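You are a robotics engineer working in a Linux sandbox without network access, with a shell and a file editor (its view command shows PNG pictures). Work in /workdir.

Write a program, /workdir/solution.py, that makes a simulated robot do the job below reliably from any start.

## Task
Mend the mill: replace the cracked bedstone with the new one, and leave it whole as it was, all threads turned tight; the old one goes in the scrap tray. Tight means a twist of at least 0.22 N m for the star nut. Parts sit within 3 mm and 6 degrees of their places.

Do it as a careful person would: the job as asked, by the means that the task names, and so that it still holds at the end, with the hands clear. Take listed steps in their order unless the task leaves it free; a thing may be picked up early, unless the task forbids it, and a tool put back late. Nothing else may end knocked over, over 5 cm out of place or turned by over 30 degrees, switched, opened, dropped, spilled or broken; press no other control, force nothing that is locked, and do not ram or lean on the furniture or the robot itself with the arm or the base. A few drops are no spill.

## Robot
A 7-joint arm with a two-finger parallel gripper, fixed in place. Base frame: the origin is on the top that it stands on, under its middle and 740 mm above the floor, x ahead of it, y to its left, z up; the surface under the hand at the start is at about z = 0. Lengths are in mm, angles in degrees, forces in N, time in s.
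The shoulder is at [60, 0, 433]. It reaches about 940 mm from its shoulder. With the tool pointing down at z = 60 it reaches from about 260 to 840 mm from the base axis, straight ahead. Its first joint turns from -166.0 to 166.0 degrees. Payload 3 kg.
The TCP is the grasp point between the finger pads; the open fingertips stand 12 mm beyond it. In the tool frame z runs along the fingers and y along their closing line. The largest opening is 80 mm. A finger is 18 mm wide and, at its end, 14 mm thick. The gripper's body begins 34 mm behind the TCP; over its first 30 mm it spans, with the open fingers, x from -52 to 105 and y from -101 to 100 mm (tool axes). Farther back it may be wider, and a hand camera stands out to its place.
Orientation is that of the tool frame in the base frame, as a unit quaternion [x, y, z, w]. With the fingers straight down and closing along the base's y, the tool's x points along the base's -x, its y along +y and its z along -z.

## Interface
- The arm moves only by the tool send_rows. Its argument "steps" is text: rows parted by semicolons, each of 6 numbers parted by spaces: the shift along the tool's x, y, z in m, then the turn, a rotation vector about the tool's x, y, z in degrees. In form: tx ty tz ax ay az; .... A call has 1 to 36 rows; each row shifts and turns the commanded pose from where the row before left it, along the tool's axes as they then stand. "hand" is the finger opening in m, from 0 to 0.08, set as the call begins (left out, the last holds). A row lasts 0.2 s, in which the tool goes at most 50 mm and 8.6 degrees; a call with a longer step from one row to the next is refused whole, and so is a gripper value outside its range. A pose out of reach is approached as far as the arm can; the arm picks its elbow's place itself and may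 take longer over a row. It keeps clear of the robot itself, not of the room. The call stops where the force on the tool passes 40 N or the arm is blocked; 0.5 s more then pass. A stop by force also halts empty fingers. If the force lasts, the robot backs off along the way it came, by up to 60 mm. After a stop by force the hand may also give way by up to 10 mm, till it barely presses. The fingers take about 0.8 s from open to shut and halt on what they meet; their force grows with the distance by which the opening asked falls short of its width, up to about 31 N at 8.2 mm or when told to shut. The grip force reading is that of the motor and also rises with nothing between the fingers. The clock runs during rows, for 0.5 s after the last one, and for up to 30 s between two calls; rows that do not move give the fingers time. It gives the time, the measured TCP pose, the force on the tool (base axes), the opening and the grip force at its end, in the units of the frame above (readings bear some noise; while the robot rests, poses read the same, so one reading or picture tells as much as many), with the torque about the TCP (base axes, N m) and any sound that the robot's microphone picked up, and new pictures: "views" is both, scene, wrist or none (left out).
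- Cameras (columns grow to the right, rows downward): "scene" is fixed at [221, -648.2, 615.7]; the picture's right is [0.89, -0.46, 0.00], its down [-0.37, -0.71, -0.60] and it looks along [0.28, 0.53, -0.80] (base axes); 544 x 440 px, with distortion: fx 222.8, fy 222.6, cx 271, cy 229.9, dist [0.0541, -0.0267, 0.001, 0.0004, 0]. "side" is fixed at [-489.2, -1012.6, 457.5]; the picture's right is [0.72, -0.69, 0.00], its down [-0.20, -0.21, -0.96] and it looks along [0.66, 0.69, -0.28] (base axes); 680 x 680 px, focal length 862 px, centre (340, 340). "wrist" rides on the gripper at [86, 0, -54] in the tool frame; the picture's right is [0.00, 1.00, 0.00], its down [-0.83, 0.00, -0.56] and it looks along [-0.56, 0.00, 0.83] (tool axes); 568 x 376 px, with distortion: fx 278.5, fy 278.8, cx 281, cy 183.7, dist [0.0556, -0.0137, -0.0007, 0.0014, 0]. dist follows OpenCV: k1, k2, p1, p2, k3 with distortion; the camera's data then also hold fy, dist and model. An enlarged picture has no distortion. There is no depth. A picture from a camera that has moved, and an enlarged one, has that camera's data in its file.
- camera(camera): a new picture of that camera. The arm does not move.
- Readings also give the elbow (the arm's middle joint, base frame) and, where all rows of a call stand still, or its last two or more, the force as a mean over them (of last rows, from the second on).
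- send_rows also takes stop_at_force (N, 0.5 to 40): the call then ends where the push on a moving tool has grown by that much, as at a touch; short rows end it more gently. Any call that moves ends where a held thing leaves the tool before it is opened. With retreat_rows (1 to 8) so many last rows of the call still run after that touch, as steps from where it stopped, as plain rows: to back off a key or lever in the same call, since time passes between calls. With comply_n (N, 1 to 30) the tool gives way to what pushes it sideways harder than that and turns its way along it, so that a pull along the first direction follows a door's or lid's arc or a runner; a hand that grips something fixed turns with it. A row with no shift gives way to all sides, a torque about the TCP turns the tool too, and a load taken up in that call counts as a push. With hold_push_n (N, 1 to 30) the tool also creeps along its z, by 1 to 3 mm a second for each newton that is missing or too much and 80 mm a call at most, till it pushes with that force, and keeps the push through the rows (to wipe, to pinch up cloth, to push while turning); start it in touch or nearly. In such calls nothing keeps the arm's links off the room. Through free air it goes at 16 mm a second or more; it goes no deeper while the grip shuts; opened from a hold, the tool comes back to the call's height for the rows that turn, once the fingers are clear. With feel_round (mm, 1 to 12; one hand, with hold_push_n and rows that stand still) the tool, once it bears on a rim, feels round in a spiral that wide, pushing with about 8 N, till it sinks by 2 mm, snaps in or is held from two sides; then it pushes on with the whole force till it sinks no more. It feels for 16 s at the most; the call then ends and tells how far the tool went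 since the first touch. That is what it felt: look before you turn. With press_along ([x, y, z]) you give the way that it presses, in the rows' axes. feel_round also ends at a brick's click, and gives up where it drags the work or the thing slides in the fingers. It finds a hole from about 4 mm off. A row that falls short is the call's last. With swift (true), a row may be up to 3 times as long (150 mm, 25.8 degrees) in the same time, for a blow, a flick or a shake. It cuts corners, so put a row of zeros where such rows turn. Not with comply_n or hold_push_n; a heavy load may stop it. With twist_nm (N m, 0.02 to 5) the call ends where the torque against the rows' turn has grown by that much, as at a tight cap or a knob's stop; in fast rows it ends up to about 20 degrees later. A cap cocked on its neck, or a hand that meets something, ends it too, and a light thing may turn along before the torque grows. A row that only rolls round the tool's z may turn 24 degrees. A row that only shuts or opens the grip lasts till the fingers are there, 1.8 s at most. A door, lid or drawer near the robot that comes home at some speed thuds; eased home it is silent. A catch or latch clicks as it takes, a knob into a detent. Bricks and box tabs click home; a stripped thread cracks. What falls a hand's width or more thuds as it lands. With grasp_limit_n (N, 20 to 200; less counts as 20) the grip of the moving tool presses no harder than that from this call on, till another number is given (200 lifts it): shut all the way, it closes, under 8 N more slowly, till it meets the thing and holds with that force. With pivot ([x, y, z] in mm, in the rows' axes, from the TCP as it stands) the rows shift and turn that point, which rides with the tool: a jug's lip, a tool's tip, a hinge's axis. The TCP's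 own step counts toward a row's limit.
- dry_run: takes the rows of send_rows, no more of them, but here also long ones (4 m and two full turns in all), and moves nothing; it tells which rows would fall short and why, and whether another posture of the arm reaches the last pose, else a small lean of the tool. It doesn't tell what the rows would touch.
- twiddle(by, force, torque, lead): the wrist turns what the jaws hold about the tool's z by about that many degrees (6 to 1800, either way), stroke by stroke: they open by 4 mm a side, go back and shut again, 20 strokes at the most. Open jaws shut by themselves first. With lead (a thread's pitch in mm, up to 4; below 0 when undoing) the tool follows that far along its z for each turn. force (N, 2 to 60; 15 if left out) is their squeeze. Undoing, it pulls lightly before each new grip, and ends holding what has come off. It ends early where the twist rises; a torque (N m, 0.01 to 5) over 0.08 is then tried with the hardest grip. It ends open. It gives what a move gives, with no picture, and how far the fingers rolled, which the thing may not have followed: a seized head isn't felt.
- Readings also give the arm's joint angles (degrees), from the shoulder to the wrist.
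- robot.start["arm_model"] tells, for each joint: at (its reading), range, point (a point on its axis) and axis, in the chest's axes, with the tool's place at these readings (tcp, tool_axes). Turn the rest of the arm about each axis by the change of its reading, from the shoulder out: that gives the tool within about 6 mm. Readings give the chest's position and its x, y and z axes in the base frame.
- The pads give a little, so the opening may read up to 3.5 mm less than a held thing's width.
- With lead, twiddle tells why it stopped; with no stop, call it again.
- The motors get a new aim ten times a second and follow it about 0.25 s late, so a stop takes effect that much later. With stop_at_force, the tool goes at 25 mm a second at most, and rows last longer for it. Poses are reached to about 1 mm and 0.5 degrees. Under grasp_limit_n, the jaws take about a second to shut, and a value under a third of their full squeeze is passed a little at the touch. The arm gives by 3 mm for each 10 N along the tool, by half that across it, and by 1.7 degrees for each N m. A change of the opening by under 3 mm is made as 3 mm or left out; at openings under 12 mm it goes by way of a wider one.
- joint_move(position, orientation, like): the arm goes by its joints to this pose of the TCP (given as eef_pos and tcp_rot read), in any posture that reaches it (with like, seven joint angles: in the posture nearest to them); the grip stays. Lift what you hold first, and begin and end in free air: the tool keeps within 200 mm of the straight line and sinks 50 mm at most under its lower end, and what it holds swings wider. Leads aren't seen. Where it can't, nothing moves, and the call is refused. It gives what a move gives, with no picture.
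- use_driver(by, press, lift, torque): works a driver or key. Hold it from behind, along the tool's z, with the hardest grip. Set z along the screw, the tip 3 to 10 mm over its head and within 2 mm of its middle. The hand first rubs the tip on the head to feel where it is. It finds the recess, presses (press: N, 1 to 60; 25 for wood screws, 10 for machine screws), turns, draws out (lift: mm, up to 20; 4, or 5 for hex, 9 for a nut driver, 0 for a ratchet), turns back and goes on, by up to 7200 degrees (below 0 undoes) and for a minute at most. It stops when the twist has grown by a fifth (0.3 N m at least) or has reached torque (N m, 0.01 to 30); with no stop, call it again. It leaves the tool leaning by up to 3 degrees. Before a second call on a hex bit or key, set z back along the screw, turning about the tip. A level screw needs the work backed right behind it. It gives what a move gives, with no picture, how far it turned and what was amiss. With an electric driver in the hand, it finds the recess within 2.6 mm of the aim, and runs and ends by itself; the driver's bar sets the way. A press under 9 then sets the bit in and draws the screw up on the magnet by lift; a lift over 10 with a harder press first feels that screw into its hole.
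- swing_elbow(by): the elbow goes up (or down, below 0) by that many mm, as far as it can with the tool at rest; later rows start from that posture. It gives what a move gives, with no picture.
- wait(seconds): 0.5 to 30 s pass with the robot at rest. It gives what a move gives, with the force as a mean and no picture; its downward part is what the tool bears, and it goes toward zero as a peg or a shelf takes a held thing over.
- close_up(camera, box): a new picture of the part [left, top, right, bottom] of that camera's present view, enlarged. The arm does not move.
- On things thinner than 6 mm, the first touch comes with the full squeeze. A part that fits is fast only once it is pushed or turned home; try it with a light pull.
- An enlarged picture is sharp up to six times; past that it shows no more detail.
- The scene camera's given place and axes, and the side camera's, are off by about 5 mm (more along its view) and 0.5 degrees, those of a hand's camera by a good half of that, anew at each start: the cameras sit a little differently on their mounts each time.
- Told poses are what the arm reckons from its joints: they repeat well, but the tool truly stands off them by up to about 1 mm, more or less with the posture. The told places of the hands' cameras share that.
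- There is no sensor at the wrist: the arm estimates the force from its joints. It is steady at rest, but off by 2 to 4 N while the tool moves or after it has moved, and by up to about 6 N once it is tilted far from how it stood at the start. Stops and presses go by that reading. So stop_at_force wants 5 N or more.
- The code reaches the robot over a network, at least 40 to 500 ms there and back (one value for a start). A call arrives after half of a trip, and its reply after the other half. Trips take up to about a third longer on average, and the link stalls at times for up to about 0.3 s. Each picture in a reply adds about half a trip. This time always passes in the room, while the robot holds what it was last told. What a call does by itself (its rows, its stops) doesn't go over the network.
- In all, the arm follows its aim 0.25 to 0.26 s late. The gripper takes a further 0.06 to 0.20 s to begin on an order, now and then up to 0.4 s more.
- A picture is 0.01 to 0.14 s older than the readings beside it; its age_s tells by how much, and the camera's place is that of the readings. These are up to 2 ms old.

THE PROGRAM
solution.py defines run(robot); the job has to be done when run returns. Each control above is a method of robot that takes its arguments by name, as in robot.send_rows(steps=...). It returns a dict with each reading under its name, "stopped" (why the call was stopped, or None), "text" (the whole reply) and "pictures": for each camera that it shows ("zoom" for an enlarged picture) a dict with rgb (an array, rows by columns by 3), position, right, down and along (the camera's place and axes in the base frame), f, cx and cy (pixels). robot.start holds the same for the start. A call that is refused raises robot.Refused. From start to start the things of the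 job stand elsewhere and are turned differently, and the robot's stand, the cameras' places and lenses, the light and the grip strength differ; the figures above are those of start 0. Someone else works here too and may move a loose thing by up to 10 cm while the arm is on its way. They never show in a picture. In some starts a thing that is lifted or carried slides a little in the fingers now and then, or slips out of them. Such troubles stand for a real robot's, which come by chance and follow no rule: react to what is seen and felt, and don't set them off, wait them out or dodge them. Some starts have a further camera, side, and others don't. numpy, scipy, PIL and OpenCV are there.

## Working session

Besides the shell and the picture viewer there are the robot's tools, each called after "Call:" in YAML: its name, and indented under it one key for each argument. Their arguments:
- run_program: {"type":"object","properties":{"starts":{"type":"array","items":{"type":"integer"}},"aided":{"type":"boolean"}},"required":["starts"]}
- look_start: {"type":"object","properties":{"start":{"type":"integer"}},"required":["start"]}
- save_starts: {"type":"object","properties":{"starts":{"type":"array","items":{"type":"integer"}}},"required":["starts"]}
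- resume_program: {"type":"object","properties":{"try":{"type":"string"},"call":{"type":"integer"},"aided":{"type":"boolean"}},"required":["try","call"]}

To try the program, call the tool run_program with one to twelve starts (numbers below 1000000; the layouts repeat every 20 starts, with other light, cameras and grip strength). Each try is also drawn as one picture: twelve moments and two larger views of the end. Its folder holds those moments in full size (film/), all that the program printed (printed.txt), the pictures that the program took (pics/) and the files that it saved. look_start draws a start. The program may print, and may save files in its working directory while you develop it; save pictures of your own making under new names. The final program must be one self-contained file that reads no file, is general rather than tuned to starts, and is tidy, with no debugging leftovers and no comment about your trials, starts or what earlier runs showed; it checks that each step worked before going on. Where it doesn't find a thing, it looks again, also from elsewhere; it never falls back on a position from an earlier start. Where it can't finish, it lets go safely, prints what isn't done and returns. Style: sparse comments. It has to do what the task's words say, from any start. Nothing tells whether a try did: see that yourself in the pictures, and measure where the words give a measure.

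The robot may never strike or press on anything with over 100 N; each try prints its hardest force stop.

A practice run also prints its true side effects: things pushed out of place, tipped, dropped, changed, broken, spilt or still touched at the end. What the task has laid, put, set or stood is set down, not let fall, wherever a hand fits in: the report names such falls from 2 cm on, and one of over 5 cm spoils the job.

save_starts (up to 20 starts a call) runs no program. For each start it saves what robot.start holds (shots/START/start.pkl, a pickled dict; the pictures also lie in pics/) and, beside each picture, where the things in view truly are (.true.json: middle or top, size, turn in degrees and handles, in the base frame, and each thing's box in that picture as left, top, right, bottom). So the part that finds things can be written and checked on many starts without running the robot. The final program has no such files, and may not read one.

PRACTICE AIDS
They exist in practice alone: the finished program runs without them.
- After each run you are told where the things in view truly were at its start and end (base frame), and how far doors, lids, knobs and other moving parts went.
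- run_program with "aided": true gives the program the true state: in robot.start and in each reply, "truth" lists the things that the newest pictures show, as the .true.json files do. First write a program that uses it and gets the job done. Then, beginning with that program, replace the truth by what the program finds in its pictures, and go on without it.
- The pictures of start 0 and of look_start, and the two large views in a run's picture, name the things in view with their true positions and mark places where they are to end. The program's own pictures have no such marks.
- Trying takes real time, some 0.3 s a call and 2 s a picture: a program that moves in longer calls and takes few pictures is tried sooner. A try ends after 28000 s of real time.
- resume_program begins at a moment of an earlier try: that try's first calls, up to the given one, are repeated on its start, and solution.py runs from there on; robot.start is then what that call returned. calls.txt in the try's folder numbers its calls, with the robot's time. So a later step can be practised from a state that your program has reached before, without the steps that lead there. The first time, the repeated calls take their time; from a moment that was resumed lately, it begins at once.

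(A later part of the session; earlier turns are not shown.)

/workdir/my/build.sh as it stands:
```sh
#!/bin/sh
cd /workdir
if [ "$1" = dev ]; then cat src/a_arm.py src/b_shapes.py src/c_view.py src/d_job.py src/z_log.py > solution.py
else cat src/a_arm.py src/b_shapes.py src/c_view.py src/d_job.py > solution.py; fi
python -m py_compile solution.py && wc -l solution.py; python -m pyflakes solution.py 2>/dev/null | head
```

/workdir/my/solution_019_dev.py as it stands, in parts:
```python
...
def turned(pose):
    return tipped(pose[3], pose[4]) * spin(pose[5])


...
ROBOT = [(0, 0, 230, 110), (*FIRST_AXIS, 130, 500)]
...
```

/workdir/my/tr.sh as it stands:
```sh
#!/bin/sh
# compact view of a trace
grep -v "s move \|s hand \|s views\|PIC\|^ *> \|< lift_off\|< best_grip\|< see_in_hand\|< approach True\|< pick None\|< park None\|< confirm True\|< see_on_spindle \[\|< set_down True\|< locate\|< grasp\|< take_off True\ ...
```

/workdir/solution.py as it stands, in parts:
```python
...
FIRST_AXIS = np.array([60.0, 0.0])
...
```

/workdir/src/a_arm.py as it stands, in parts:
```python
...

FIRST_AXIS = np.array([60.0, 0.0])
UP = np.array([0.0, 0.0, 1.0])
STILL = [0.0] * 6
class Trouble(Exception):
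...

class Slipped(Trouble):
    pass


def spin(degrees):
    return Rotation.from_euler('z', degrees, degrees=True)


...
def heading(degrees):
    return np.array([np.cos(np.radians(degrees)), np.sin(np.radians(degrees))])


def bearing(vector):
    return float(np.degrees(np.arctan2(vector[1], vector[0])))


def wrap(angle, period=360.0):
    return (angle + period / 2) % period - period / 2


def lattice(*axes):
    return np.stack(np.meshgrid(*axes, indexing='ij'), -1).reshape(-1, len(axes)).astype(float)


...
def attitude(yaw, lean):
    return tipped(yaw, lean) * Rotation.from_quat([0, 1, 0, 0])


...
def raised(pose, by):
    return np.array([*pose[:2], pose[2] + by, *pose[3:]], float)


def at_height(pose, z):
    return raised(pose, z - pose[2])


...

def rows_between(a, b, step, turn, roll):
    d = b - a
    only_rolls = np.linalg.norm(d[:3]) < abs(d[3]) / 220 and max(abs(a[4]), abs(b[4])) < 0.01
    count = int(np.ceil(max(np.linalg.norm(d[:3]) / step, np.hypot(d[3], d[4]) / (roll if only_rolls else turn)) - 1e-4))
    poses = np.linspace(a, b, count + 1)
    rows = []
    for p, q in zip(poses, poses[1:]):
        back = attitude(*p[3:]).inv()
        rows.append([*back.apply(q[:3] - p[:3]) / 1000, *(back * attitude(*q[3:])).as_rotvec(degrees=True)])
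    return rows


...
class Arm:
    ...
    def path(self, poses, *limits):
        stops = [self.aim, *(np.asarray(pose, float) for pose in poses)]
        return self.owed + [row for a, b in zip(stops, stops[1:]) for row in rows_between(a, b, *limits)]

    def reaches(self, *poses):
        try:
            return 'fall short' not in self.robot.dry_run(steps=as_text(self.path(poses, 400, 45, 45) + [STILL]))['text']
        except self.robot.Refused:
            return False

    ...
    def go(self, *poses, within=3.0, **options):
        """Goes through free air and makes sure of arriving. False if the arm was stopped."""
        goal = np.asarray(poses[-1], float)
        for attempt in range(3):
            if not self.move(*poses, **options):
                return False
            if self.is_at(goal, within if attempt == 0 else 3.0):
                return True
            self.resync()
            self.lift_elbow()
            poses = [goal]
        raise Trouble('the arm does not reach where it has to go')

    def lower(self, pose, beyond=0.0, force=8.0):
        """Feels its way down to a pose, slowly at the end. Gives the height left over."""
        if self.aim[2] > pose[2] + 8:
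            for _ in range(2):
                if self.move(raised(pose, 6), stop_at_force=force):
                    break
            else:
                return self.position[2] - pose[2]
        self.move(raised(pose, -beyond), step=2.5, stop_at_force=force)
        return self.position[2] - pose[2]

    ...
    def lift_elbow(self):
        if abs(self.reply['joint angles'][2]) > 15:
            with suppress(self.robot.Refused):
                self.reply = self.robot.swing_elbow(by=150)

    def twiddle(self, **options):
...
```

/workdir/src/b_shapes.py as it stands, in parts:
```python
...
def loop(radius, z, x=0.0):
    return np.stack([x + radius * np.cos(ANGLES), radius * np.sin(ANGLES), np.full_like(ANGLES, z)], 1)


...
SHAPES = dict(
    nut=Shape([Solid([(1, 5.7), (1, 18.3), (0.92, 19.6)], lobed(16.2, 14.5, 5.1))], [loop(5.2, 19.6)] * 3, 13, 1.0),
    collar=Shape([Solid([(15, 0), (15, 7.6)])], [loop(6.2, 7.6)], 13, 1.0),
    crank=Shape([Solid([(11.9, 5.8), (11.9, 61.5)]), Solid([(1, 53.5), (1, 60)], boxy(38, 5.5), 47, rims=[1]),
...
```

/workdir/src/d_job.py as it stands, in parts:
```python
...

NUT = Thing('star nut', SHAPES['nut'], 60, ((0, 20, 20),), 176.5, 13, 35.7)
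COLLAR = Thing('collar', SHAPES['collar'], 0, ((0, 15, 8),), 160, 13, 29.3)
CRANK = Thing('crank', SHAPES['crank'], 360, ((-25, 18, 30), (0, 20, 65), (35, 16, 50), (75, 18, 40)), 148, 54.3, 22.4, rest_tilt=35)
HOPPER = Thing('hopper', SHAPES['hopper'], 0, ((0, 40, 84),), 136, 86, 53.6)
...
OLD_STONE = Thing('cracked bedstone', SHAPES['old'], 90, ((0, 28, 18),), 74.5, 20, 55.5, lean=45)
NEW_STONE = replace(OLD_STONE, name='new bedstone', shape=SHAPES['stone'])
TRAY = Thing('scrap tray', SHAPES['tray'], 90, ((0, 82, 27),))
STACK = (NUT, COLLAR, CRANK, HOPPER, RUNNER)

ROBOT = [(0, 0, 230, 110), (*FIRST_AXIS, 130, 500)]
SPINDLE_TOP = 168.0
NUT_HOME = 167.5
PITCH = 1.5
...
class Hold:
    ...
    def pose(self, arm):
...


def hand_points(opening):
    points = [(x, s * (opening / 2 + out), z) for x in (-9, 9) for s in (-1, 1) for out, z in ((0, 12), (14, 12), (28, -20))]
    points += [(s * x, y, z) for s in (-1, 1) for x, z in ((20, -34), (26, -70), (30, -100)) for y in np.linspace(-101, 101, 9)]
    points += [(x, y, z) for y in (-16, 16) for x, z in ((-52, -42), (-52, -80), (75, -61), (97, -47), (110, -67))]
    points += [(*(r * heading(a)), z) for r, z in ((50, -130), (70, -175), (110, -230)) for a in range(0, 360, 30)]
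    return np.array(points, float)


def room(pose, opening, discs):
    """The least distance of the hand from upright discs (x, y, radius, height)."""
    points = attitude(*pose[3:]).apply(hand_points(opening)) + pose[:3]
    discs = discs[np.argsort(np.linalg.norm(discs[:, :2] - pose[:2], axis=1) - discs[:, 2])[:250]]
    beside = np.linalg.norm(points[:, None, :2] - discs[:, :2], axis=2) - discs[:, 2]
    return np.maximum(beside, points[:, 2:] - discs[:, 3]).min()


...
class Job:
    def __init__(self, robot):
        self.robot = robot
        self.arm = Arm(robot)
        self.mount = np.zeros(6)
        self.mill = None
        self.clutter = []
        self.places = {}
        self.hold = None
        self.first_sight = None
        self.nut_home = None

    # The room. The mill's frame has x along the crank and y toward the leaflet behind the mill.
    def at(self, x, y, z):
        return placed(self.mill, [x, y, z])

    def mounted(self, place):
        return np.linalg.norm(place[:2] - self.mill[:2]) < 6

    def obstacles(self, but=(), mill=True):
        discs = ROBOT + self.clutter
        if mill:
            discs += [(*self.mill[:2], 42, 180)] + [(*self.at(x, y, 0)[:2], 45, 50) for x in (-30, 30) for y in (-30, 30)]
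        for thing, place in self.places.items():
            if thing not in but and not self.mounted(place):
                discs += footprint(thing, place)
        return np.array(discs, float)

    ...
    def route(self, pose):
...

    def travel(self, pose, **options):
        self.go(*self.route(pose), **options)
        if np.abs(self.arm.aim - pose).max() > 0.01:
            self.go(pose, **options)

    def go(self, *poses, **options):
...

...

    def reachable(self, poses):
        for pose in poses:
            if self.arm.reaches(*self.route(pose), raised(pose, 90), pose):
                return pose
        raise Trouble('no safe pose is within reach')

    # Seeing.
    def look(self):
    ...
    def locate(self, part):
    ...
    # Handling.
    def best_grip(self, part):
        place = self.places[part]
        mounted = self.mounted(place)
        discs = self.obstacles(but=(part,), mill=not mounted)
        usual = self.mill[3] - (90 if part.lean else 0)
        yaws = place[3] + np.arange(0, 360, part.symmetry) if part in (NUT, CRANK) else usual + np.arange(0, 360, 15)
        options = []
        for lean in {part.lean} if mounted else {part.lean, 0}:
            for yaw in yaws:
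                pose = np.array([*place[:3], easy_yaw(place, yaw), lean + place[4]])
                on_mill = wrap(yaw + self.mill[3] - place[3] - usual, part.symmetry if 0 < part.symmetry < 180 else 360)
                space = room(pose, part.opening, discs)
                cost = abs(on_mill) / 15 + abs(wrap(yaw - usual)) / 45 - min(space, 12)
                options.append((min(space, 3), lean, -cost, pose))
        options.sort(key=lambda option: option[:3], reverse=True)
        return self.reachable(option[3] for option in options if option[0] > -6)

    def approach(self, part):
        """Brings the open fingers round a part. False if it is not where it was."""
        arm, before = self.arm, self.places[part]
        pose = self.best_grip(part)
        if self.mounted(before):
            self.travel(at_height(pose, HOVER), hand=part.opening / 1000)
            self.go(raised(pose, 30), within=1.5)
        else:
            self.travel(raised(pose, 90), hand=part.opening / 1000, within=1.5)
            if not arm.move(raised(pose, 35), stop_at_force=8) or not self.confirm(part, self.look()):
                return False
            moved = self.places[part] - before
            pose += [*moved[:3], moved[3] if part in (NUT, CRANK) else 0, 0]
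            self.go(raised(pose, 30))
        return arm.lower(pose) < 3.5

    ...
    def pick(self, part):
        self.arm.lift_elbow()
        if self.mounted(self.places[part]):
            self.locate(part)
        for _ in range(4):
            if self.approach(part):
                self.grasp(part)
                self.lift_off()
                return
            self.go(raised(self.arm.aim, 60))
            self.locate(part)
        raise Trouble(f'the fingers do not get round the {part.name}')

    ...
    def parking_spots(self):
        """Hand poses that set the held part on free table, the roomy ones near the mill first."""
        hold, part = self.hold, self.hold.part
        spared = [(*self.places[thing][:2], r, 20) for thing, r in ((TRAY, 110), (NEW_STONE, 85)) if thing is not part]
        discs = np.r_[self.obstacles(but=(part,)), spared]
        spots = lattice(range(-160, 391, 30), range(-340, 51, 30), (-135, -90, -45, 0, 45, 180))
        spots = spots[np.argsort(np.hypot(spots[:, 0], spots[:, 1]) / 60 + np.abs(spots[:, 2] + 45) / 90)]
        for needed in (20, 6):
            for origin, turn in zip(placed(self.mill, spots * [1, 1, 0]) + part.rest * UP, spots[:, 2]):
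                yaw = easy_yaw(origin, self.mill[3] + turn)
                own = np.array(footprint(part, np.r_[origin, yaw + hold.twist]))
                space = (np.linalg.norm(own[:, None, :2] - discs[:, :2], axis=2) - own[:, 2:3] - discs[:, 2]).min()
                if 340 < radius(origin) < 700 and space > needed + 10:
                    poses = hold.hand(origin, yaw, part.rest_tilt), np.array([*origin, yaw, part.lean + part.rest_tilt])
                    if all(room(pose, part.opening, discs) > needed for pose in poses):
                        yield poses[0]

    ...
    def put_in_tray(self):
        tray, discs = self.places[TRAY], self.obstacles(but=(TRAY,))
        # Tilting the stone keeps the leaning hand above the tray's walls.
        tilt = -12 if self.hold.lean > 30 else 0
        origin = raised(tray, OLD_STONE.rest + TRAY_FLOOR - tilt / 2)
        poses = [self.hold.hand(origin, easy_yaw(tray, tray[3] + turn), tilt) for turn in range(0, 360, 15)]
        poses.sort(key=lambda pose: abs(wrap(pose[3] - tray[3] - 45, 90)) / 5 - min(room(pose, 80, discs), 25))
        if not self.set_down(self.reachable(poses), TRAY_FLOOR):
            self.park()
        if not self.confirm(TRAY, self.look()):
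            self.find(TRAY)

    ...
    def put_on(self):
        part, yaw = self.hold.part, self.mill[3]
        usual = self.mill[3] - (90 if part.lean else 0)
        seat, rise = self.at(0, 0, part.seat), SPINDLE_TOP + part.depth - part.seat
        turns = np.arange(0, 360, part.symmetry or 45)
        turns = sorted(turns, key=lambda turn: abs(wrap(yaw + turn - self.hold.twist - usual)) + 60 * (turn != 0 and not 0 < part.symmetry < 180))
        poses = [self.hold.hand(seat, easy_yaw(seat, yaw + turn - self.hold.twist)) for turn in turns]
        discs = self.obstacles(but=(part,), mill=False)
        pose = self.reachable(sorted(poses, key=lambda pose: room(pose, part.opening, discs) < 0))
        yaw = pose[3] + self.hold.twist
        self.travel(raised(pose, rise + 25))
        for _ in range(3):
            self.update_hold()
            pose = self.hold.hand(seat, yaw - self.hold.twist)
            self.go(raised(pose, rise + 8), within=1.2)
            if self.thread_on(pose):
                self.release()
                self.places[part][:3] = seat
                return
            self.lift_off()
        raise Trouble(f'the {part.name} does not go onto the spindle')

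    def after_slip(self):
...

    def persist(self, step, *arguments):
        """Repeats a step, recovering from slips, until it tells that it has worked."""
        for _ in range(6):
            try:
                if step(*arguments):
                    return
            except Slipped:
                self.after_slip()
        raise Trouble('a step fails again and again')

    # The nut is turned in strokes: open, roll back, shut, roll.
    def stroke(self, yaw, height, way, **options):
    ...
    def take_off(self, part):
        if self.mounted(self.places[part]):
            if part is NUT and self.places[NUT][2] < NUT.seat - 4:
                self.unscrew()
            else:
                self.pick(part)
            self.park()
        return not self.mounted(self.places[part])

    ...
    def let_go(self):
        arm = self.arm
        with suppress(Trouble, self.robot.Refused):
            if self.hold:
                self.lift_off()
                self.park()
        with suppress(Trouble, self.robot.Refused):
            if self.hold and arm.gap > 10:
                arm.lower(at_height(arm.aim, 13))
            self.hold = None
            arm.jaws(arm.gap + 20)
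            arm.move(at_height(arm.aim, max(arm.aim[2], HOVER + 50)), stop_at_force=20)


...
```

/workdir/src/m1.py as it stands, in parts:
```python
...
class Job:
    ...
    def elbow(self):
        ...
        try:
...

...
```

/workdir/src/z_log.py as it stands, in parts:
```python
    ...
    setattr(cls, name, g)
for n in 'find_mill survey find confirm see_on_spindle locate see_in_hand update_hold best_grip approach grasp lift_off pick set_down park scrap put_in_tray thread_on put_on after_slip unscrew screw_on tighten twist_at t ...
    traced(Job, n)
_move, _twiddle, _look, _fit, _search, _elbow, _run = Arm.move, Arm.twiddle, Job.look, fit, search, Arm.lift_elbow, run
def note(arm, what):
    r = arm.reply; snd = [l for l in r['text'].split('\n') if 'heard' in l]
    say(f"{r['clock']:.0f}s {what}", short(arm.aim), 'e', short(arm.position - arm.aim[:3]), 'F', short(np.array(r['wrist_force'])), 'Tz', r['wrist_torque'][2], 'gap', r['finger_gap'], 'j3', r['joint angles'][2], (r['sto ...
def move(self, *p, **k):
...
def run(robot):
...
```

```bash
cd /workdir && python - <<'EOF'
def edit(p, pairs):
    s=open(p).read()
    for a,b in pairs:
        assert s.count(a)==1,(s.count(a),a)
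        s=s.replace(a,b)
    open(p,'w').write(s)
edit('src/a_arm.py',[
("FIRST_AXIS = np.array([60.0, 0.0])\n","SHOULDER = np.array([60.0, 0.0, 433.0])\nFIRST_AXIS = SHOULDER[:2]\n"),
("""class Slipped(Trouble):
    pass
""","""class Slipped(Trouble):
    pass


class OutOfReach(Trouble):
    pass
"""),
("def lattice(","""def unit(vector):
    return vector / np.linalg.norm(vector)


def lattice("""),
("def rows_between(",'''def forearm(pose, swing=0.0):
    """Roughly, with the elbow up: the hand's root, the forearm's direction and the arm's left."""
    root = pose[:3] - 207 * attitude(*pose[3:]).apply(UP)
    line = root - SHOULDER
    length, left = np.linalg.norm(line), np.array([*heading(bearing(line) + 90), 0])
    dip = np.arccos(min((length ** 2 + 440 ** 2 - 327 ** 2) / (2 * length * 440), 1))
    turn = Rotation.from_rotvec(np.radians(swing) * unit(line)) * Rotation.from_rotvec(dip * left)
    return root, turn.apply(unit(line)), left


def awkward(pose):
    """Whether the wrist has to bend backward, which throws the elbow out."""
    _, along, left = forearm(pose)
    return bool(np.cross(along, attitude(*pose[3:]).apply(UP)) @ left < 0)


def rows_between('''),
("raise Trouble('the arm does not reach where it has to go')","raise OutOfReach('the arm does not reach where it has to go')"),
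("self.move(raised(pose, -beyond), step=2.5,","self.move(raised(pose, -beyond), step=1.5,"),
("""        if abs(self.reply['joint angles'][2]) > 15:
            with suppress(self.robot.Refused):
                self.reply = self.robot.swing_elbow(by=150)
""","""        root, _, left = forearm(self.aim)
        out = np.cross(unit(root - SHOULDER), self.reply['elbow'] - SHOULDER)
        if abs(unit(out) @ left) < np.cos(np.radians(22)):
            with suppress(self.robot.Refused):
                self.reply = self.robot.swing_elbow(by=400)
"""),
])
edit('src/b_shapes.py',[
("[loop(5.2, 19.6)] * 3, 13, 1.0)","[loop(5.2, 19.6)] * 3, 15, 1.0)"),
("[loop(6.2, 7.6)], 13, 1.0)","[loop(6.2, 7.6)], 14.5, 1.0)"),
])
edit('src/d_job.py',[
("((0, 20, 20),), 176.5, 13, 35.7)","((0, 20, 20),), 178.5, 15, 35.7)"),
("((0, 15, 8),), 160, 13, 29.3)","((0, 15, 8),), 161.5, 14.5, 29.3)"),
("NUT_HOME = 167.5","NUT_HOME = 169.5"),
("""    points += [(*(r * heading(a)), z) for r, z in ((50, -130), (70, -175), (110, -230)) for a in range(0, 360, 30)]
    return np.array(points, float)
""",'''    points += [(*(r * heading(a)), z) for r, z in ((50, -110), (60, -140)) for a in range(0, 360, 30)]
    return np.array(points, float)


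def wrist_centres(pose):
    """The centres of balls that fill the wrist and the end of the forearm, for some swings of the elbow."""
    tool, centres = attitude(*pose[3:]).apply(UP), []
    for swing in (-22, 0, 22):
        root, along, left = forearm(pose, swing)
        hinge = unit(np.cross(along, tool) + 0.2 * left)
        wrist = root + 88 * unit(np.cross(hinge, tool))
        centres += [root, root - 45 * tool, wrist, wrist + 42 * hinge, wrist + 84 * hinge, wrist + 70 * hinge - 90 * along]
    return np.array(centres)
'''),
('''    """The least distance of the hand from upright discs (x, y, radius, height)."""
    points = attitude(*pose[3:]).apply(hand_points(opening)) + pose[:3]
    discs = discs[np.argsort(np.linalg.norm(discs[:, :2] - pose[:2], axis=1) - discs[:, 2])[:250]]
    beside = np.linalg.norm(points[:, None, :2] - discs[:, :2], axis=2) - discs[:, 2]
    return np.maximum(beside, points[:, 2:] - discs[:, 3]).min()
''','''    """The least distance of the hand and the wrist from upright discs (x, y, radius, height)."""
    discs = discs[np.argsort(np.linalg.norm(discs[:, :2] - pose[:2], axis=1) - discs[:, 2])[:400]]

    def distance(points):
        beside = np.linalg.norm(points[:, None, :2] - discs[:, :2], axis=2) - discs[:, 2]
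        above = points[:, 2:] - discs[:, 3]
        return np.where((beside > 0) & (above > 0), np.hypot(beside, above), np.maximum(beside, above)).min()

    return min(distance(attitude(*pose[3:]).apply(hand_points(opening)) + pose[:3]), distance(wrist_centres(pose)) - 53)
'''),
("        self.nut_home = None\n","        self.nut_home = None\n        self.chosen = None\n        self.shunned = []\n"),
("""            discs += [(*self.mill[:2], 42, 180)] + [(*self.at(x, y, 0)[:2], 45, 50) for x in (-30, 30) for y in (-30, 30)]
""","""            own = [(0, 0, 20, 172), (0, 0, 42, 136)] + [(x, y, 45, 50) for x in (-30, 30) for y in (-30, 30)]
            own += [(45, 0, 16, 147), (74, 0, 14, 179)] if self.mounted(self.places[CRANK]) else []
            discs += [(*self.at(x, y, 0)[:2], r, h) for x, y, r, h in own]
"""),
("""        self.go(*self.route(pose), **options)
        if np.abs""","""        self.go(*self.route(pose), **options)
        self.arm.lift_elbow()
        if np.abs"""),
("""        for pose in poses:
            if self.arm.reaches(*self.route(pose), raised(pose, 90), pose):
                return pose
""","""        for pose in poses:
            failed = any(np.abs(pose - other).max() < 25 for other in self.shunned)
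            if not failed and self.arm.reaches(*self.route(pose), raised(pose, 90), pose):
                self.chosen = pose.copy()
                return pose
"""),
("""    def best_grip(self, part):
        place""","""    def grips(self, part):
        \"\"\"The hand poses round a part that leave room, the best first.\"\"\"
        place"""),
("""        for lean in {part.lean} if mounted else {part.lean, 0}:
""","""        for lean in [part.lean] if mounted or part in (HOPPER, CRANK) else [part.lean, 0 if part.lean else 12]:
"""),
("""                options.append((min(space, 3), lean, -cost, pose))
        options.sort(key=lambda option: option[:3], reverse=True)
        return self.reachable(option[3] for option in options if option[0] > -6)
""","""                if space > -6:
                    options.append((-min(space, 3), awkward(pose), lean != part.lean, cost, pose))
        return [option[4] for option in sorted(options, key=lambda option: option[:4])]
"""),
("pose = self.best_grip(part)","pose = self.reachable(self.grips(part))"),
("""        self.arm.lift_elbow()
        if self.mounted(self.places[part]):
            self.locate(part)
        for _ in range(4):""","""        if self.hold:
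            return
        if self.mounted(self.places[part]):
            self.locate(part)
        for _ in range(4):"""),
("""        spots = lattice(range(-160""","""        needed_later = self.grips(NEW_STONE)[:1] if part is not NEW_STONE and not self.mounted(self.places[NEW_STONE]) else []
        spots = lattice(range(-160"""),
("""                    if all(room(pose, part.opening, discs) > needed for pose in poses):
""","""                    if (all(not awkward(pose) and room(pose, part.opening, discs) > needed for pose in poses)
                            and all(room(pose, 80, own) > needed for pose in needed_later)):
"""),
("poses.sort(key=lambda pose: abs(wrap(pose[3] - tray[3] - 45, 90)) / 5 - min(room(pose, 80, discs), 25))",
 "poses.sort(key=lambda pose: abs(wrap(pose[3] - tray[3] - 45, 90)) / 5 - min(room(pose, 80, discs), 25) + 12 * awkward(pose))"),
("key=lambda pose: room(pose, part.opening, discs) < 0))","key=lambda pose: (room(pose, part.opening, discs) < 0, awkward(pose))))"),
("""            except Slipped:
                self.after_slip()
""","""            except Slipped:
                self.after_slip()
            except OutOfReach:
                self.shunned += [] if self.chosen is None else [self.chosen]
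"""),
("recovering from slips, until","recovering from slips and poses out of reach, until"),
("if part is NUT and self.places[NUT][2] < NUT.seat - 4:","if part is NUT and not self.hold and self.places[NUT][2] < NUT.seat - 4:"),
("arm.lower(at_height(arm.aim, 13))","arm.lower(at_height(arm.aim, 15))"),
])
edit('src/z_log.py',[(" best_grip "," reachable "),("'j3', r['joint angles'][2],","'sw', swing(arm),"),
("def note(arm, what):","""def swing(arm):
    root, _, left = forearm(arm.aim)
    return round(float(np.degrees(np.arccos(min(1, abs(unit(np.cross(unit(root - SHOULDER), arm.reply['elbow'] - SHOULDER)) @ left))))))
def note(arm, what):""")])
EOF
sed -i 's/< best_grip/< reachable/; s/ j3 \[-0-9.\]\*/ sw [0-9]*/' my/tr.sh; my/build.sh
cat > my/t20.py <<'EOF'
import sys,json,glob,time; sys.path.insert(0,'/workdir'); sys.path.insert(0,'/workdir/my')
from solution import *
import solution as S, re, subprocess
rows=subprocess.run('python /workdir/my/lay.py',shell=True,capture_output=True,text=True).stdout.strip().split('\n')
print(np.round(wrist_centres(np.array([554,-470,16,-45,0.]))[[2,4,8,10,14,16]]))
for r in rows:
    n=[float(x) for x in re.findall(r'-?\d+\.?\d*',r)]
    j=Job.__new__(Job); j.clutter=[]; j.mill=np.array([n[1],n[2],0,n[3],0,0]); j.places={p:raised(j.mill,p.seat) for p in (*STACK,OLD_STONE)}
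    j.places[NEW_STONE]=np.r_[j.at(n[6],n[7],20),j.mill[3]+20,0,0]; j.places[TRAY]=np.r_[j.at(n[8],n[9],0),j.mill[3],0,0]
    j.clutter=[(*j.at(x,y,0)[:2],14,270) for x in range(-200,200,20) for y in (220,240,260)]
    out=[]; t=time.time()
    for p in STACK:
        g=j.grips(p)[0]
        j.hold=Hold(p,np.zeros(3),p.lean,j.places[p][3]-g[3] if p is not NUT else 0)
        s=next(j.parking_spots()); j.places[p]=np.r_[s[:3],s[3]+j.hold.twist,p.rest_tilt,0]
        l=turned(j.mill).inv().apply(s[:3]-j.mill[:3]); out.append(f"{'!' if awkward(g) else ''}{l[0]:.0f},{l[1]:.0f}/{wrap(s[3]-j.mill[3]):.0f}")
    g=j.grips(NEW_STONE)[0]; o=j.grips(OLD_STONE)[0]
    print(int(n[0]),*out,'stone',round(wrap(g[3]-j.mill[3])),g[4],awkward(g),'old',round(wrap(o[3]-j.mill[3])),f'{time.time()-t:.1f}s')
EOF
python my/t20.py
```

```text
1131 solution.py
[[ 498. -402.  223.]
 [ 562. -349.  223.]
 [ 490. -409.  223.]
 [ 548. -348.  223.]
 [ 484. -417.  223.]
 [ 534. -350.  223.]]
0 -10,-220/-45 20,-280/-45 110,-280/-45 -70,-310/-45 260,-190/-45 stone -75 45.0 False old -90 0.8s
1 -160,50/-45 -10,-190/-45 -100,-130/-90 -10,-280/-45 110,-280/-45 stone -75 45.0 False old -90 0.8s
2 -160,50/-45 -130,-100/0 -70,-190/-45 -160,-250/-45 110,-250/-45 stone -90 45.0 False old -90 0.8s
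3 -160,50/-45 20,-190/-45 110,-130/-45 20,-280/-45 140,-280/-45 stone 0 45.0 False old -75 0.8s
4 -40,-190/-45 -10,-250/-45 -100,-250/-45 50,-340/-45 200,-280/-45 stone -75 45.0 False old -90 0.8s
5 -10,-190/-45 -160,-10/0 -160,-100/-45 -100,-250/-45 20,-280/-45 stone -75 45.0 False old -90 0.9s
6 -160,50/-45 -130,-100/0 -10,-160/-90 -100,-190/-45 20,-310/-45 stone -75 45.0 False old -90 0.7s
7 -40,-190/-45 50,-190/-45 110,-130/-45 -10,-280/-45 110,-280/-45 stone 0 45.0 False old -90 0.8s
8 -160,50/-45 -10,-190/-45 50,-160/-45 -100,-250/-45 -10,-310/-45 stone -75 45.0 False old -90 0.6s
9 -10,-190/-45 50,-220/-45 -70,-250/-45 80,-310/-45 200,-280/-45 stone -75 45.0 False old -90 0.8s
10 -160,50/-45 -10,-190/-45 -100,-130/-90 80,-250/-45 200,-220/-45 stone -90 45.0 False old -90 0.8s
11 50,-190/-45 140,-190/-45 170,-130/-45 80,-280/-45 200,-280/-45 stone -45 45.0 False old -75 0.8s
12 -100,-190/-45 -70,-250/-45 230,-190/-45 -160,-280/-45 -10,-310/-45 stone -75 45.0 False old -90 0.9s
13 20,-280/-45 290,-130/-45 110,-340/-45 380,-40/-45 290,-220/-45 stone -75 45.0 False old -90 0.8sTraceback (most recent call last):
  File "/workdir/my/t20.py", line 13, in <module>
    g=j.grips(p)[0]
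      ~~~~~~~~~~^^^
IndexError: list index out of range
```

```bash
cd /workdir && python - <<'EOF'
import sys; sys.path.insert(0,'/workdir')
from solution import *
for yaw,lean,z in ((0,0,178),(0,0,136),(-90,45,92),(-75,45,92),(-45,45,92)):
    pose=np.array([350,108,z,yaw,lean],float)
    W=wrist_centres(pose); d=np.linalg.norm(W[:,:2]-FIRST_AXIS,axis=1)
    print(pose,awkward(pose),round(room(pose,80,np.array(ROBOT,float))),np.round(W[d.argmin()]),d.argmin())
EOF
```

```text
[350. 108. 178.   0.   0.] False -30 [199.  63. 455.] 17
[350. 108. 136.   0.   0.] False -23 [208.  61. 419.] 17
[350. 108.  92. -90.  45.] False 26 [299.  13. 289.] 14
[350. 108.  92. -75.  45.] False 36 [324.   1. 288.] 14
[350. 108.  92. -45.  45.] False 61 [368.  47. 393.] 17
```

```bash
cd /workdir && sed -i 's/(\*FIRST_AXIS, 130, 500)/(*FIRST_AXIS, 110, 280)/' src/d_job.py && my/build.sh && python my/t20.py | tail -7 && my/build.sh dev
```

```text
1131 solution.py
13 20,-280/-45 290,-130/-45 110,-340/-45 380,-40/-45 290,-220/-45 stone -75 45.0 False old -90 0.8s
14 50,-190/-45 80,-250/-45 20,-280/-45 170,-310/-45 -40,-340/-135 stone -60 45.0 False old -90 0.8s
15 140,-190/-45 20,-280/-45 230,-190/-45 170,-280/-45 -70,-310/-45 stone -75 45.0 False old -90 0.9s
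16 -160,50/-45 -130,-100/0 -160,-160/-45 -100,-310/-45 170,-190/-45 stone -75 45.0 False old -90 0.8s
17 50,-190/-45 140,-190/-45 200,-160/-45 80,-280/-45 200,-310/-45 stone -165 0.0 False old -75 0.8s
18 -10,-190/-45 80,-190/-45 -70,-250/-45 170,-220/-45 50,-340/-45 stone 15 45.0 False old -90 0.7s
19 -10,-190/-45 80,-190/-45 200,-190/-45 20,-280/-45 110,-340/-45 stone 15 45.0 False old -90 0.8s
1198 solution.py
```

Call:
run_program:
  starts: [123,128,131,132,133,137,138,139,115,136,124,134]
  aided: true

```text
start 123: the program ran to its end; ended at 693 s after 419 calls; force stops 0; side effects: none; picture: runs/022_start123/film.png
truly, at the start (base frame, mm): new bedstone middle [500.0, 339.0, 9.0], turned 65.0 degrees; mill hopper middle [400.0, 258.0, 92.0], turned 0.0 degrees; mill crank middle [436.0, 258.0, 132.0], turned 0.0 degrees; brass collar middle [400.0, 258.0, 150.0], turned 0.0 degrees; star nut middle [400.0, 258.0, 164.0], turned 0.0 degrees; scrap tray top [710.0, 238.0, 4.0], turned 0.0 degrees
truly, at the end (base frame, mm): new bedstone middle [400.0, 258.0, 64.0], turned 0.0 degrees; runner stone middle [400.0, 258.0, 82.0], turned 0.0 degrees; mill hopper middle [400.0, 260.0, 92.0], turned 0.0 degrees; mill crank middle [436.0, 258.0, 132.0], turned -1.0 degrees; brass collar middle [399.0, 258.0, 150.0], turned 1.0 degrees; star nut middle [400.0, 258.0, 164.0], turned -21.0 degrees; cracked bedstone middle [712.0, 236.0, 13.0], turned 31.0 degrees; scrap tray top [710.0, 238.0, 4.0], turned 0.0 degrees; leaflet middle [496.0, 551.0, 133.0], turned 9.0 degrees; peg board middle [110.0, 328.0, 27.0], turned 0.0 degrees; scrap tray middle [710.0, 238.0, 13.0], turned 0.0 degrees
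The mill is mended.

start 128: the program ran to its end; ended at 693 s after 384 calls; force stops 0; side effects: none; picture: runs/022_start128/film.png
truly, at the start (base frame, mm): new bedstone middle [736.0, 40.0, 9.0], turned 0.0 degrees; runner stone middle [500.0, 158.0, 81.0], turned 0.0 degrees; mill hopper middle [500.0, 158.0, 92.0], turned 0.0 degrees; mill crank middle [537.0, 158.0, 132.0], turned 0.0 degrees; brass collar middle [500.0, 158.0, 150.0], turned 0.0 degrees; star nut middle [500.0, 158.0, 164.0], turned 0.0 degrees; scrap tray top [710.0, 185.0, 4.0], turned 120.0 degrees
truly, at the end (base frame, mm): new bedstone middle [500.0, 158.0, 64.0], turned 0.0 degrees; runner stone middle [500.0, 157.0, 82.0], turned -1.0 degrees; mill hopper middle [501.0, 158.0, 92.0], turned 0.0 degrees; mill crank middle [536.0, 158.0, 132.0], turned 0.0 degrees; brass collar middle [500.0, 158.0, 150.0], turned -2.0 degrees; star nut middle [500.0, 158.0, 164.0], turned -30.0 degrees; cracked bedstone middle [710.0, 181.0, 13.0], turned -15.0 degrees; scrap tray top [710.0, 185.0, 4.0], turned 120.0 degrees; scrap tray middle [710.0, 185.0, 13.0], turned 120.0 degrees; leaflet middle [486.0, 468.0, 133.0], turned -10.0 degrees; peg board middle [210.0, 228.0, 27.0], turned 0.0 degrees
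The mill is mended.

start 131: the program ran to its end; ended at 664 s after 386 calls; force stops 0; side effects: none; picture: runs/022_start131/film.png
truly, at the start (base frame, mm): new bedstone middle [498.0, 256.0, 9.0], turned -165.0 degrees; runner stone middle [350.0, 208.0, 81.0], turned 0.0 degrees; mill hopper middle [350.0, 208.0, 92.0], turned 0.0 degrees; mill crank middle [386.0, 208.0, 132.0], turned 0.0 degrees; brass collar middle [350.0, 208.0, 150.0], turned 0.0 degrees; star nut middle [350.0, 208.0, 164.0], turned 0.0 degrees; scrap tray top [660.0, 188.0, 4.0], turned 0.0 degrees; leaflet middle [308.0, 438.0, 133.0], turned -2.0 degrees
truly, at the end (base frame, mm): new bedstone middle [350.0, 208.0, 64.0], turned -180.0 degrees; runner stone middle [350.0, 208.0, 82.0], turned 0.0 degrees; mill hopper middle [350.0, 208.0, 92.0], turned 0.0 degrees; mill crank middle [386.0, 207.0, 132.0], turned -1.0 degrees; brass collar middle [349.0, 208.0, 150.0], turned -2.0 degrees; star nut middle [350.0, 208.0, 164.0], turned -18.0 degrees; cracked bedstone middle [660.0, 189.0, 13.0], turned 119.0 degrees; scrap tray top [659.0, 188.0, 4.0], turned 0.0 degrees; leaflet middle [308.0, 438.0, 133.0], turned -2.0 degrees; peg board middle [60.0, 278.0, 27.0], turned 0.0 degrees; scrap tray middle [659.0, 188.0, 13.0], turned 0.0 degrees
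The mill is mended.

start 132: the program ran to its end; ended at 660 s after 382 calls; force stops 0; side effects: none; picture: runs/022_start132/film.png
truly, at the start (base frame, mm): new bedstone middle [563.0, -103.0, 9.0], turned -100.0 degrees; mill hopper middle [500.0, 58.0, 92.0], turned 0.0 degrees; mill crank middle [537.0, 58.0, 132.0], turned 0.0 degrees; brass collar middle [500.0, 58.0, 150.0], turned 0.0 degrees; star nut middle [500.0, 58.0, 164.0], turned 0.0 degrees; scrap tray top [810.0, 38.0, 4.0], turned 0.0 degrees
truly, at the end (base frame, mm): new bedstone middle [500.0, 58.0, 64.0], turned -90.0 degrees; runner stone middle [500.0, 58.0, 82.0], turned 0.0 degrees; mill hopper middle [500.0, 59.0, 92.0], turned 0.0 degrees; mill crank middle [536.0, 57.0, 132.0], turned -2.0 degrees; brass collar middle [500.0, 59.0, 150.0], turned 0.0 degrees; star nut middle [500.0, 58.0, 164.0], turned -17.0 degrees; cracked bedstone middle [811.0, 39.0, 13.0], turned -45.0 degrees; scrap tray top [810.0, 38.0, 4.0], turned 0.0 degrees; leaflet middle [527.0, 339.0, 133.0], turned 0.0 degrees; peg board middle [210.0, 128.0, 27.0], turned 0.0 degrees; scrap tray middle [810.0, 38.0, 13.0], turned 0.0 degrees
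The mill is mended.

start 133: the program ran to its end; ended at 320 s after 160 calls; force stops 0; side effects: none; picture: runs/022_start133/film.png
truly, at the start (base frame, mm): new bedstone middle [401.0, 296.0, 9.0], turned -160.0 degrees; runner stone middle [171.0, 324.0, 81.0], turned 45.0 degrees; mill hopper middle [171.0, 324.0, 92.0], turned 45.0 degrees; mill crank middle [197.0, 350.0, 132.0], turned 45.0 degrees; brass collar middle [171.0, 324.0, 150.0], turned 45.0 degrees; star nut middle [171.0, 324.0, 164.0], turned 45.0 degrees; scrap tray top [313.0, 467.0, 4.0], turned -108.0 degrees; leaflet middle [50.0, 610.0, 133.0], turned 37.0 degrees; scrap tray middle [313.0, 467.0, 13.0], turned -108.0 degrees
truly, at the end (base frame, mm): new bedstone middle [401.0, 296.0, 9.0], turned -160.0 degrees; runner stone middle [171.0, 324.0, 82.0], turned 47.0 degrees; mill hopper middle [552.0, 393.0, 42.0], turned 0.0 degrees; mill crank middle [493.0, 564.0, 20.0], turned 0.0 degrees; brass collar middle [470.0, 434.0, 4.0], turned 0.0 degrees; star nut middle [383.0, 140.0, 10.0], turned 60.0 degrees; cracked bedstone middle [171.0, 324.0, 64.0], turned 45.0 degrees; scrap tray top [313.0, 467.0, 4.0], turned -108.0 degrees; scrap tray middle [313.0, 467.0, 13.0], turned -108.0 degrees; leaflet middle [50.0, 610.0, 133.0], turned 37.0 degrees; peg board middle [-83.0, 169.0, 27.0], turned 45.0 degrees
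Stopped: no safe pose is within reach. Not done: taking off the runner stone, scrapping the cracked bedstone, fitting the new bedstone, fitting the runner stone, fitting the hopper, fitting the crank, fitting the collar, fitting the star nut, screwing the star nut down, tightening the star nut.

start 137: the program ran to its end; ended at 970 s after 444 calls; force stops 0; side effects: none; picture: runs/022_start137/film.png
truly, at the start (base frame, mm): new bedstone middle [574.0, -173.0, 9.0], turned 73.0 degrees; runner stone middle [430.0, -65.0, 81.0], turned -45.0 degrees; mill hopper middle [430.0, -65.0, 92.0], turned -45.0 degrees; mill crank middle [456.0, -91.0, 132.0], turned -45.0 degrees; brass collar middle [430.0, -65.0, 150.0], turned -45.0 degrees; star nut middle [430.0, -65.0, 164.0], turned -45.0 degrees; scrap tray top [635.0, -299.0, 4.0], turned -45.0 degrees
truly, at the end (base frame, mm): new bedstone middle [430.0, -66.0, 64.0], turned 135.0 degrees; runner stone middle [430.0, -65.0, 82.0], turned -45.0 degrees; mill hopper middle [430.0, -65.0, 92.0], turned -50.0 degrees; mill crank middle [455.0, -91.0, 132.0], turned -45.0 degrees; brass collar middle [429.0, -65.0, 150.0], turned -46.0 degrees; star nut middle [430.0, -65.0, 164.0], turned -62.0 degrees; cracked bedstone middle [634.0, -294.0, 13.0], turned 78.0 degrees; scrap tray top [635.0, -299.0, 4.0], turned -45.0 degrees; leaflet middle [670.0, 65.0, 133.0], turned -31.0 degrees; peg board middle [275.0, 189.0, 27.0], turned -45.0 degrees; scrap tray middle [635.0, -299.0, 13.0], turned -45.0 degrees
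The mill is mended.

start 138: the program ran to its end; ended at 748 s after 442 calls; force stops 0; side effects: none; picture: runs/022_start138/film.png
truly, at the start (base frame, mm): new bedstone middle [489.0, -330.0, 9.0], turned -154.0 degrees; runner stone middle [430.0, -207.0, 81.0], turned -45.0 degrees; mill hopper middle [430.0, -207.0, 92.0], turned -45.0 degrees; mill crank middle [456.0, -232.0, 132.0], turned -45.0 degrees; brass collar middle [430.0, -207.0, 150.0], turned -45.0 degrees; star nut middle [430.0, -207.0, 164.0], turned -45.0 degrees; scrap tray top [635.0, -440.0, 4.0], turned -45.0 degrees; leaflet middle [586.0, 32.0, 133.0], turned -39.0 degrees
truly, at the end (base frame, mm): new bedstone middle [430.0, -207.0, 64.0], turned 136.0 degrees; runner stone middle [430.0, -206.0, 82.0], turned -45.0 degrees; mill hopper middle [430.0, -206.0, 92.0], turned -50.0 degrees; mill crank middle [456.0, -232.0, 131.0], turned -45.0 degrees; brass collar middle [430.0, -206.0, 151.0], turned -46.0 degrees; star nut middle [455.0, -221.0, 160.0], turned -164.0 degrees; cracked bedstone middle [631.0, -439.0, 13.0], turned -90.0 degrees; scrap tray top [635.0, -440.0, 4.0], turned -45.0 degrees; scrap tray middle [635.0, -440.0, 13.0], turned -45.0 degrees
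Stopped: the star nut is nowhere to be seen. Not done: fitting the star nut, screwing the star nut down, tightening the star nut.

start 139: the program ran to its end; ended at 313 s after 172 calls; force stops 0; side effects: none; picture: runs/022_start139/film.png
truly, at the start (base frame, mm): new bedstone middle [584.0, 113.0, 9.0], turned -90.0 degrees; runner stone middle [450.0, 158.0, 81.0], turned 0.0 degrees; mill hopper middle [450.0, 158.0, 92.0], turned 0.0 degrees; mill crank middle [487.0, 158.0, 132.0], turned 0.0 degrees; brass collar middle [450.0, 158.0, 150.0], turned 0.0 degrees; star nut middle [450.0, 158.0, 164.0], turned 0.0 degrees; scrap tray top [760.0, 138.0, 4.0], turned 0.0 degrees
truly, at the end (base frame, mm): new bedstone middle [584.0, 113.0, 9.0], turned -90.0 degrees; runner stone middle [449.0, 158.0, 82.0], turned 0.0 degrees; mill hopper middle [469.0, -121.0, 42.0], turned -45.0 degrees; mill crank middle [638.0, -74.0, 20.0], turned -45.0 degrees; brass collar middle [532.0, -30.0, 4.0], turned -42.0 degrees; star nut middle [443.0, -33.0, 10.0], turned 16.0 degrees; cracked bedstone middle [450.0, 158.0, 64.0], turned 0.0 degrees; scrap tray top [760.0, 138.0, 4.0], turned 0.0 degrees; leaflet middle [583.0, 444.0, 133.0], turned -8.0 degrees; peg board middle [160.0, 228.0, 27.0], turned 0.0 degrees; scrap tray middle [760.0, 138.0, 13.0], turned 0.0 degrees
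Stopped: no safe pose is within reach. Not done: taking off the runner stone, scrapping the cracked bedstone, fitting the new bedstone, fitting the runner stone, fitting the hopper, fitting the crank, fitting the collar, fitting the star nut, screwing the star nut down, tightening the star nut.

start 115: the program ran to its end; ended at 699 s after 397 calls; force stops 0; side effects: none; picture: runs/022_start115/film.png
truly, at the start (base frame, mm): new bedstone middle [450.0, 15.0, 9.0], turned 105.0 degrees; runner stone middle [450.0, 158.0, 81.0], turned 0.0 degrees; mill hopper middle [450.0, 158.0, 92.0], turned 0.0 degrees; mill crank middle [487.0, 158.0, 132.0], turned 0.0 degrees; brass collar middle [450.0, 158.0, 150.0], turned 0.0 degrees; star nut middle [450.0, 158.0, 164.0], turned 0.0 degrees; scrap tray top [760.0, 138.0, 4.0], turned 0.0 degrees; leaflet middle [542.0, 384.0, 133.0], turned 6.0 degrees
truly, at the end (base frame, mm): new bedstone middle [450.0, 158.0, 64.0], turned 90.0 degrees; runner stone middle [450.0, 158.0, 82.0], turned 0.0 degrees; mill hopper middle [450.0, 158.0, 92.0], turned 0.0 degrees; mill crank middle [486.0, 158.0, 132.0], turned 0.0 degrees; brass collar middle [449.0, 158.0, 150.0], turned -3.0 degrees; star nut middle [450.0, 158.0, 164.0], turned -20.0 degrees; cracked bedstone middle [759.0, 136.0, 13.0], turned -45.0 degrees; scrap tray top [760.0, 138.0, 4.0], turned 0.0 degrees; leaflet middle [542.0, 384.0, 133.0], turned 6.0 degrees; peg board middle [160.0, 228.0, 27.0], turned 0.0 degrees; scrap tray middle [760.0, 138.0, 13.0], turned 0.0 degrees
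The mill is mended.

start 136: the program ran to its end; ended at 818 s after 409 calls; force stops 0; side effects: none; picture: runs/022_start136/film.png
truly, at the start (base frame, mm): new bedstone middle [421.0, -404.0, 9.0], turned -120.0 degrees; mill hopper middle [501.0, -277.0, 92.0], turned -45.0 degrees; mill crank middle [526.0, -303.0, 132.0], turned -45.0 degrees; brass collar middle [501.0, -277.0, 150.0], turned -45.0 degrees; star nut middle [501.0, -277.0, 164.0], turned -45.0 degrees; scrap tray top [706.0, -511.0, 4.0], turned -45.0 degrees
truly, at the end (base frame, mm): new bedstone middle [500.0, -278.0, 64.0], turned -135.0 degrees; runner stone middle [500.0, -277.0, 82.0], turned -45.0 degrees; mill hopper middle [500.0, -276.0, 92.0], turned -45.0 degrees; mill crank middle [525.0, -304.0, 132.0], turned -47.0 degrees; brass collar middle [500.0, -277.0, 150.0], turned -44.0 degrees; star nut middle [501.0, -277.0, 164.0], turned -63.0 degrees; cracked bedstone middle [702.0, -510.0, 13.0], turned -75.0 degrees; scrap tray top [706.0, -511.0, 4.0], turned -45.0 degrees; leaflet middle [677.0, -107.0, 133.0], turned -48.0 degrees; peg board middle [345.0, -23.0, 27.0], turned -45.0 degrees; scrap tray middle [706.0, -511.0, 13.0], turned -45.0 degrees
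The mill is mended.

start 124: the program ran to its end; ended at 732 s after 429 calls; force stops 0; side effects: none; picture: runs/022_start124/film.png
truly, at the start (base frame, mm): new bedstone middle [600.0, -84.0, 9.0], turned 120.0 degrees; mill hopper middle [450.0, 58.0, 92.0], turned 0.0 degrees; mill crank middle [487.0, 58.0, 132.0], turned 0.0 degrees; brass collar middle [450.0, 58.0, 150.0], turned 0.0 degrees; star nut middle [450.0, 58.0, 164.0], turned 0.0 degrees; scrap tray top [760.0, 38.0, 4.0], turned 0.0 degrees; leaflet middle [416.0, 351.0, 133.0], turned 11.0 degrees
truly, at the end (base frame, mm): new bedstone middle [450.0, 58.0, 64.0], turned 90.0 degrees; runner stone middle [450.0, 58.0, 82.0], turned 0.0 degrees; mill hopper middle [450.0, 59.0, 92.0], turned 3.0 degrees; mill crank middle [486.0, 57.0, 132.0], turned -1.0 degrees; brass collar middle [449.0, 58.0, 150.0], turned -3.0 degrees; star nut middle [450.0, 58.0, 164.0], turned -32.0 degrees; cracked bedstone middle [761.0, 37.0, 13.0], turned -45.0 degrees; scrap tray top [760.0, 38.0, 4.0], turned 0.0 degrees; leaflet middle [416.0, 351.0, 133.0], turned 11.0 degrees; peg board middle [160.0, 128.0, 27.0], turned 0.0 degrees; scrap tray middle [760.0, 38.0, 13.0], turned 0.0 degrees
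The mill is mended.

start 134: the program ran to its end; ended at 731 s after 413 calls; force stops 1, the hardest at 66 N; side effects: none; picture: runs/022_start134/film.png
truly, at the start (base frame, mm): new bedstone middle [591.0, 137.0, 9.0], turned 67.0 degrees; runner stone middle [350.0, 108.0, 81.0], turned 0.0 degrees; mill hopper middle [350.0, 108.0, 92.0], turned 0.0 degrees; mill crank middle [387.0, 108.0, 132.0], turned 0.0 degrees; brass collar middle [350.0, 108.0, 150.0], turned 0.0 degrees; star nut middle [350.0, 108.0, 164.0], turned 0.0 degrees; scrap tray top [585.0, -18.0, 4.0], turned -80.0 degrees; leaflet middle [297.0, 401.0, 133.0], turned -13.0 degrees
truly, at the end (base frame, mm): new bedstone middle [350.0, 108.0, 64.0], turned -90.0 degrees; runner stone middle [350.0, 108.0, 82.0], turned 0.0 degrees; mill hopper middle [352.0, 108.0, 92.0], turned 0.0 degrees; mill crank middle [386.0, 108.0, 132.0], turned 0.0 degrees; brass collar middle [350.0, 108.0, 150.0], turned 0.0 degrees; star nut middle [350.0, 108.0, 164.0], turned -74.0 degrees; cracked bedstone middle [583.0, -19.0, 13.0], turned -52.0 degrees; scrap tray top [585.0, -17.0, 4.0], turned -80.0 degrees; leaflet middle [297.0, 401.0, 133.0], turned -13.0 degrees; scrap tray middle [585.0, -17.0, 13.0], turned -80.0 degrees; peg board middle [60.0, 178.0, 27.0], turned 0.0 degrees
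The mill is mended.
```

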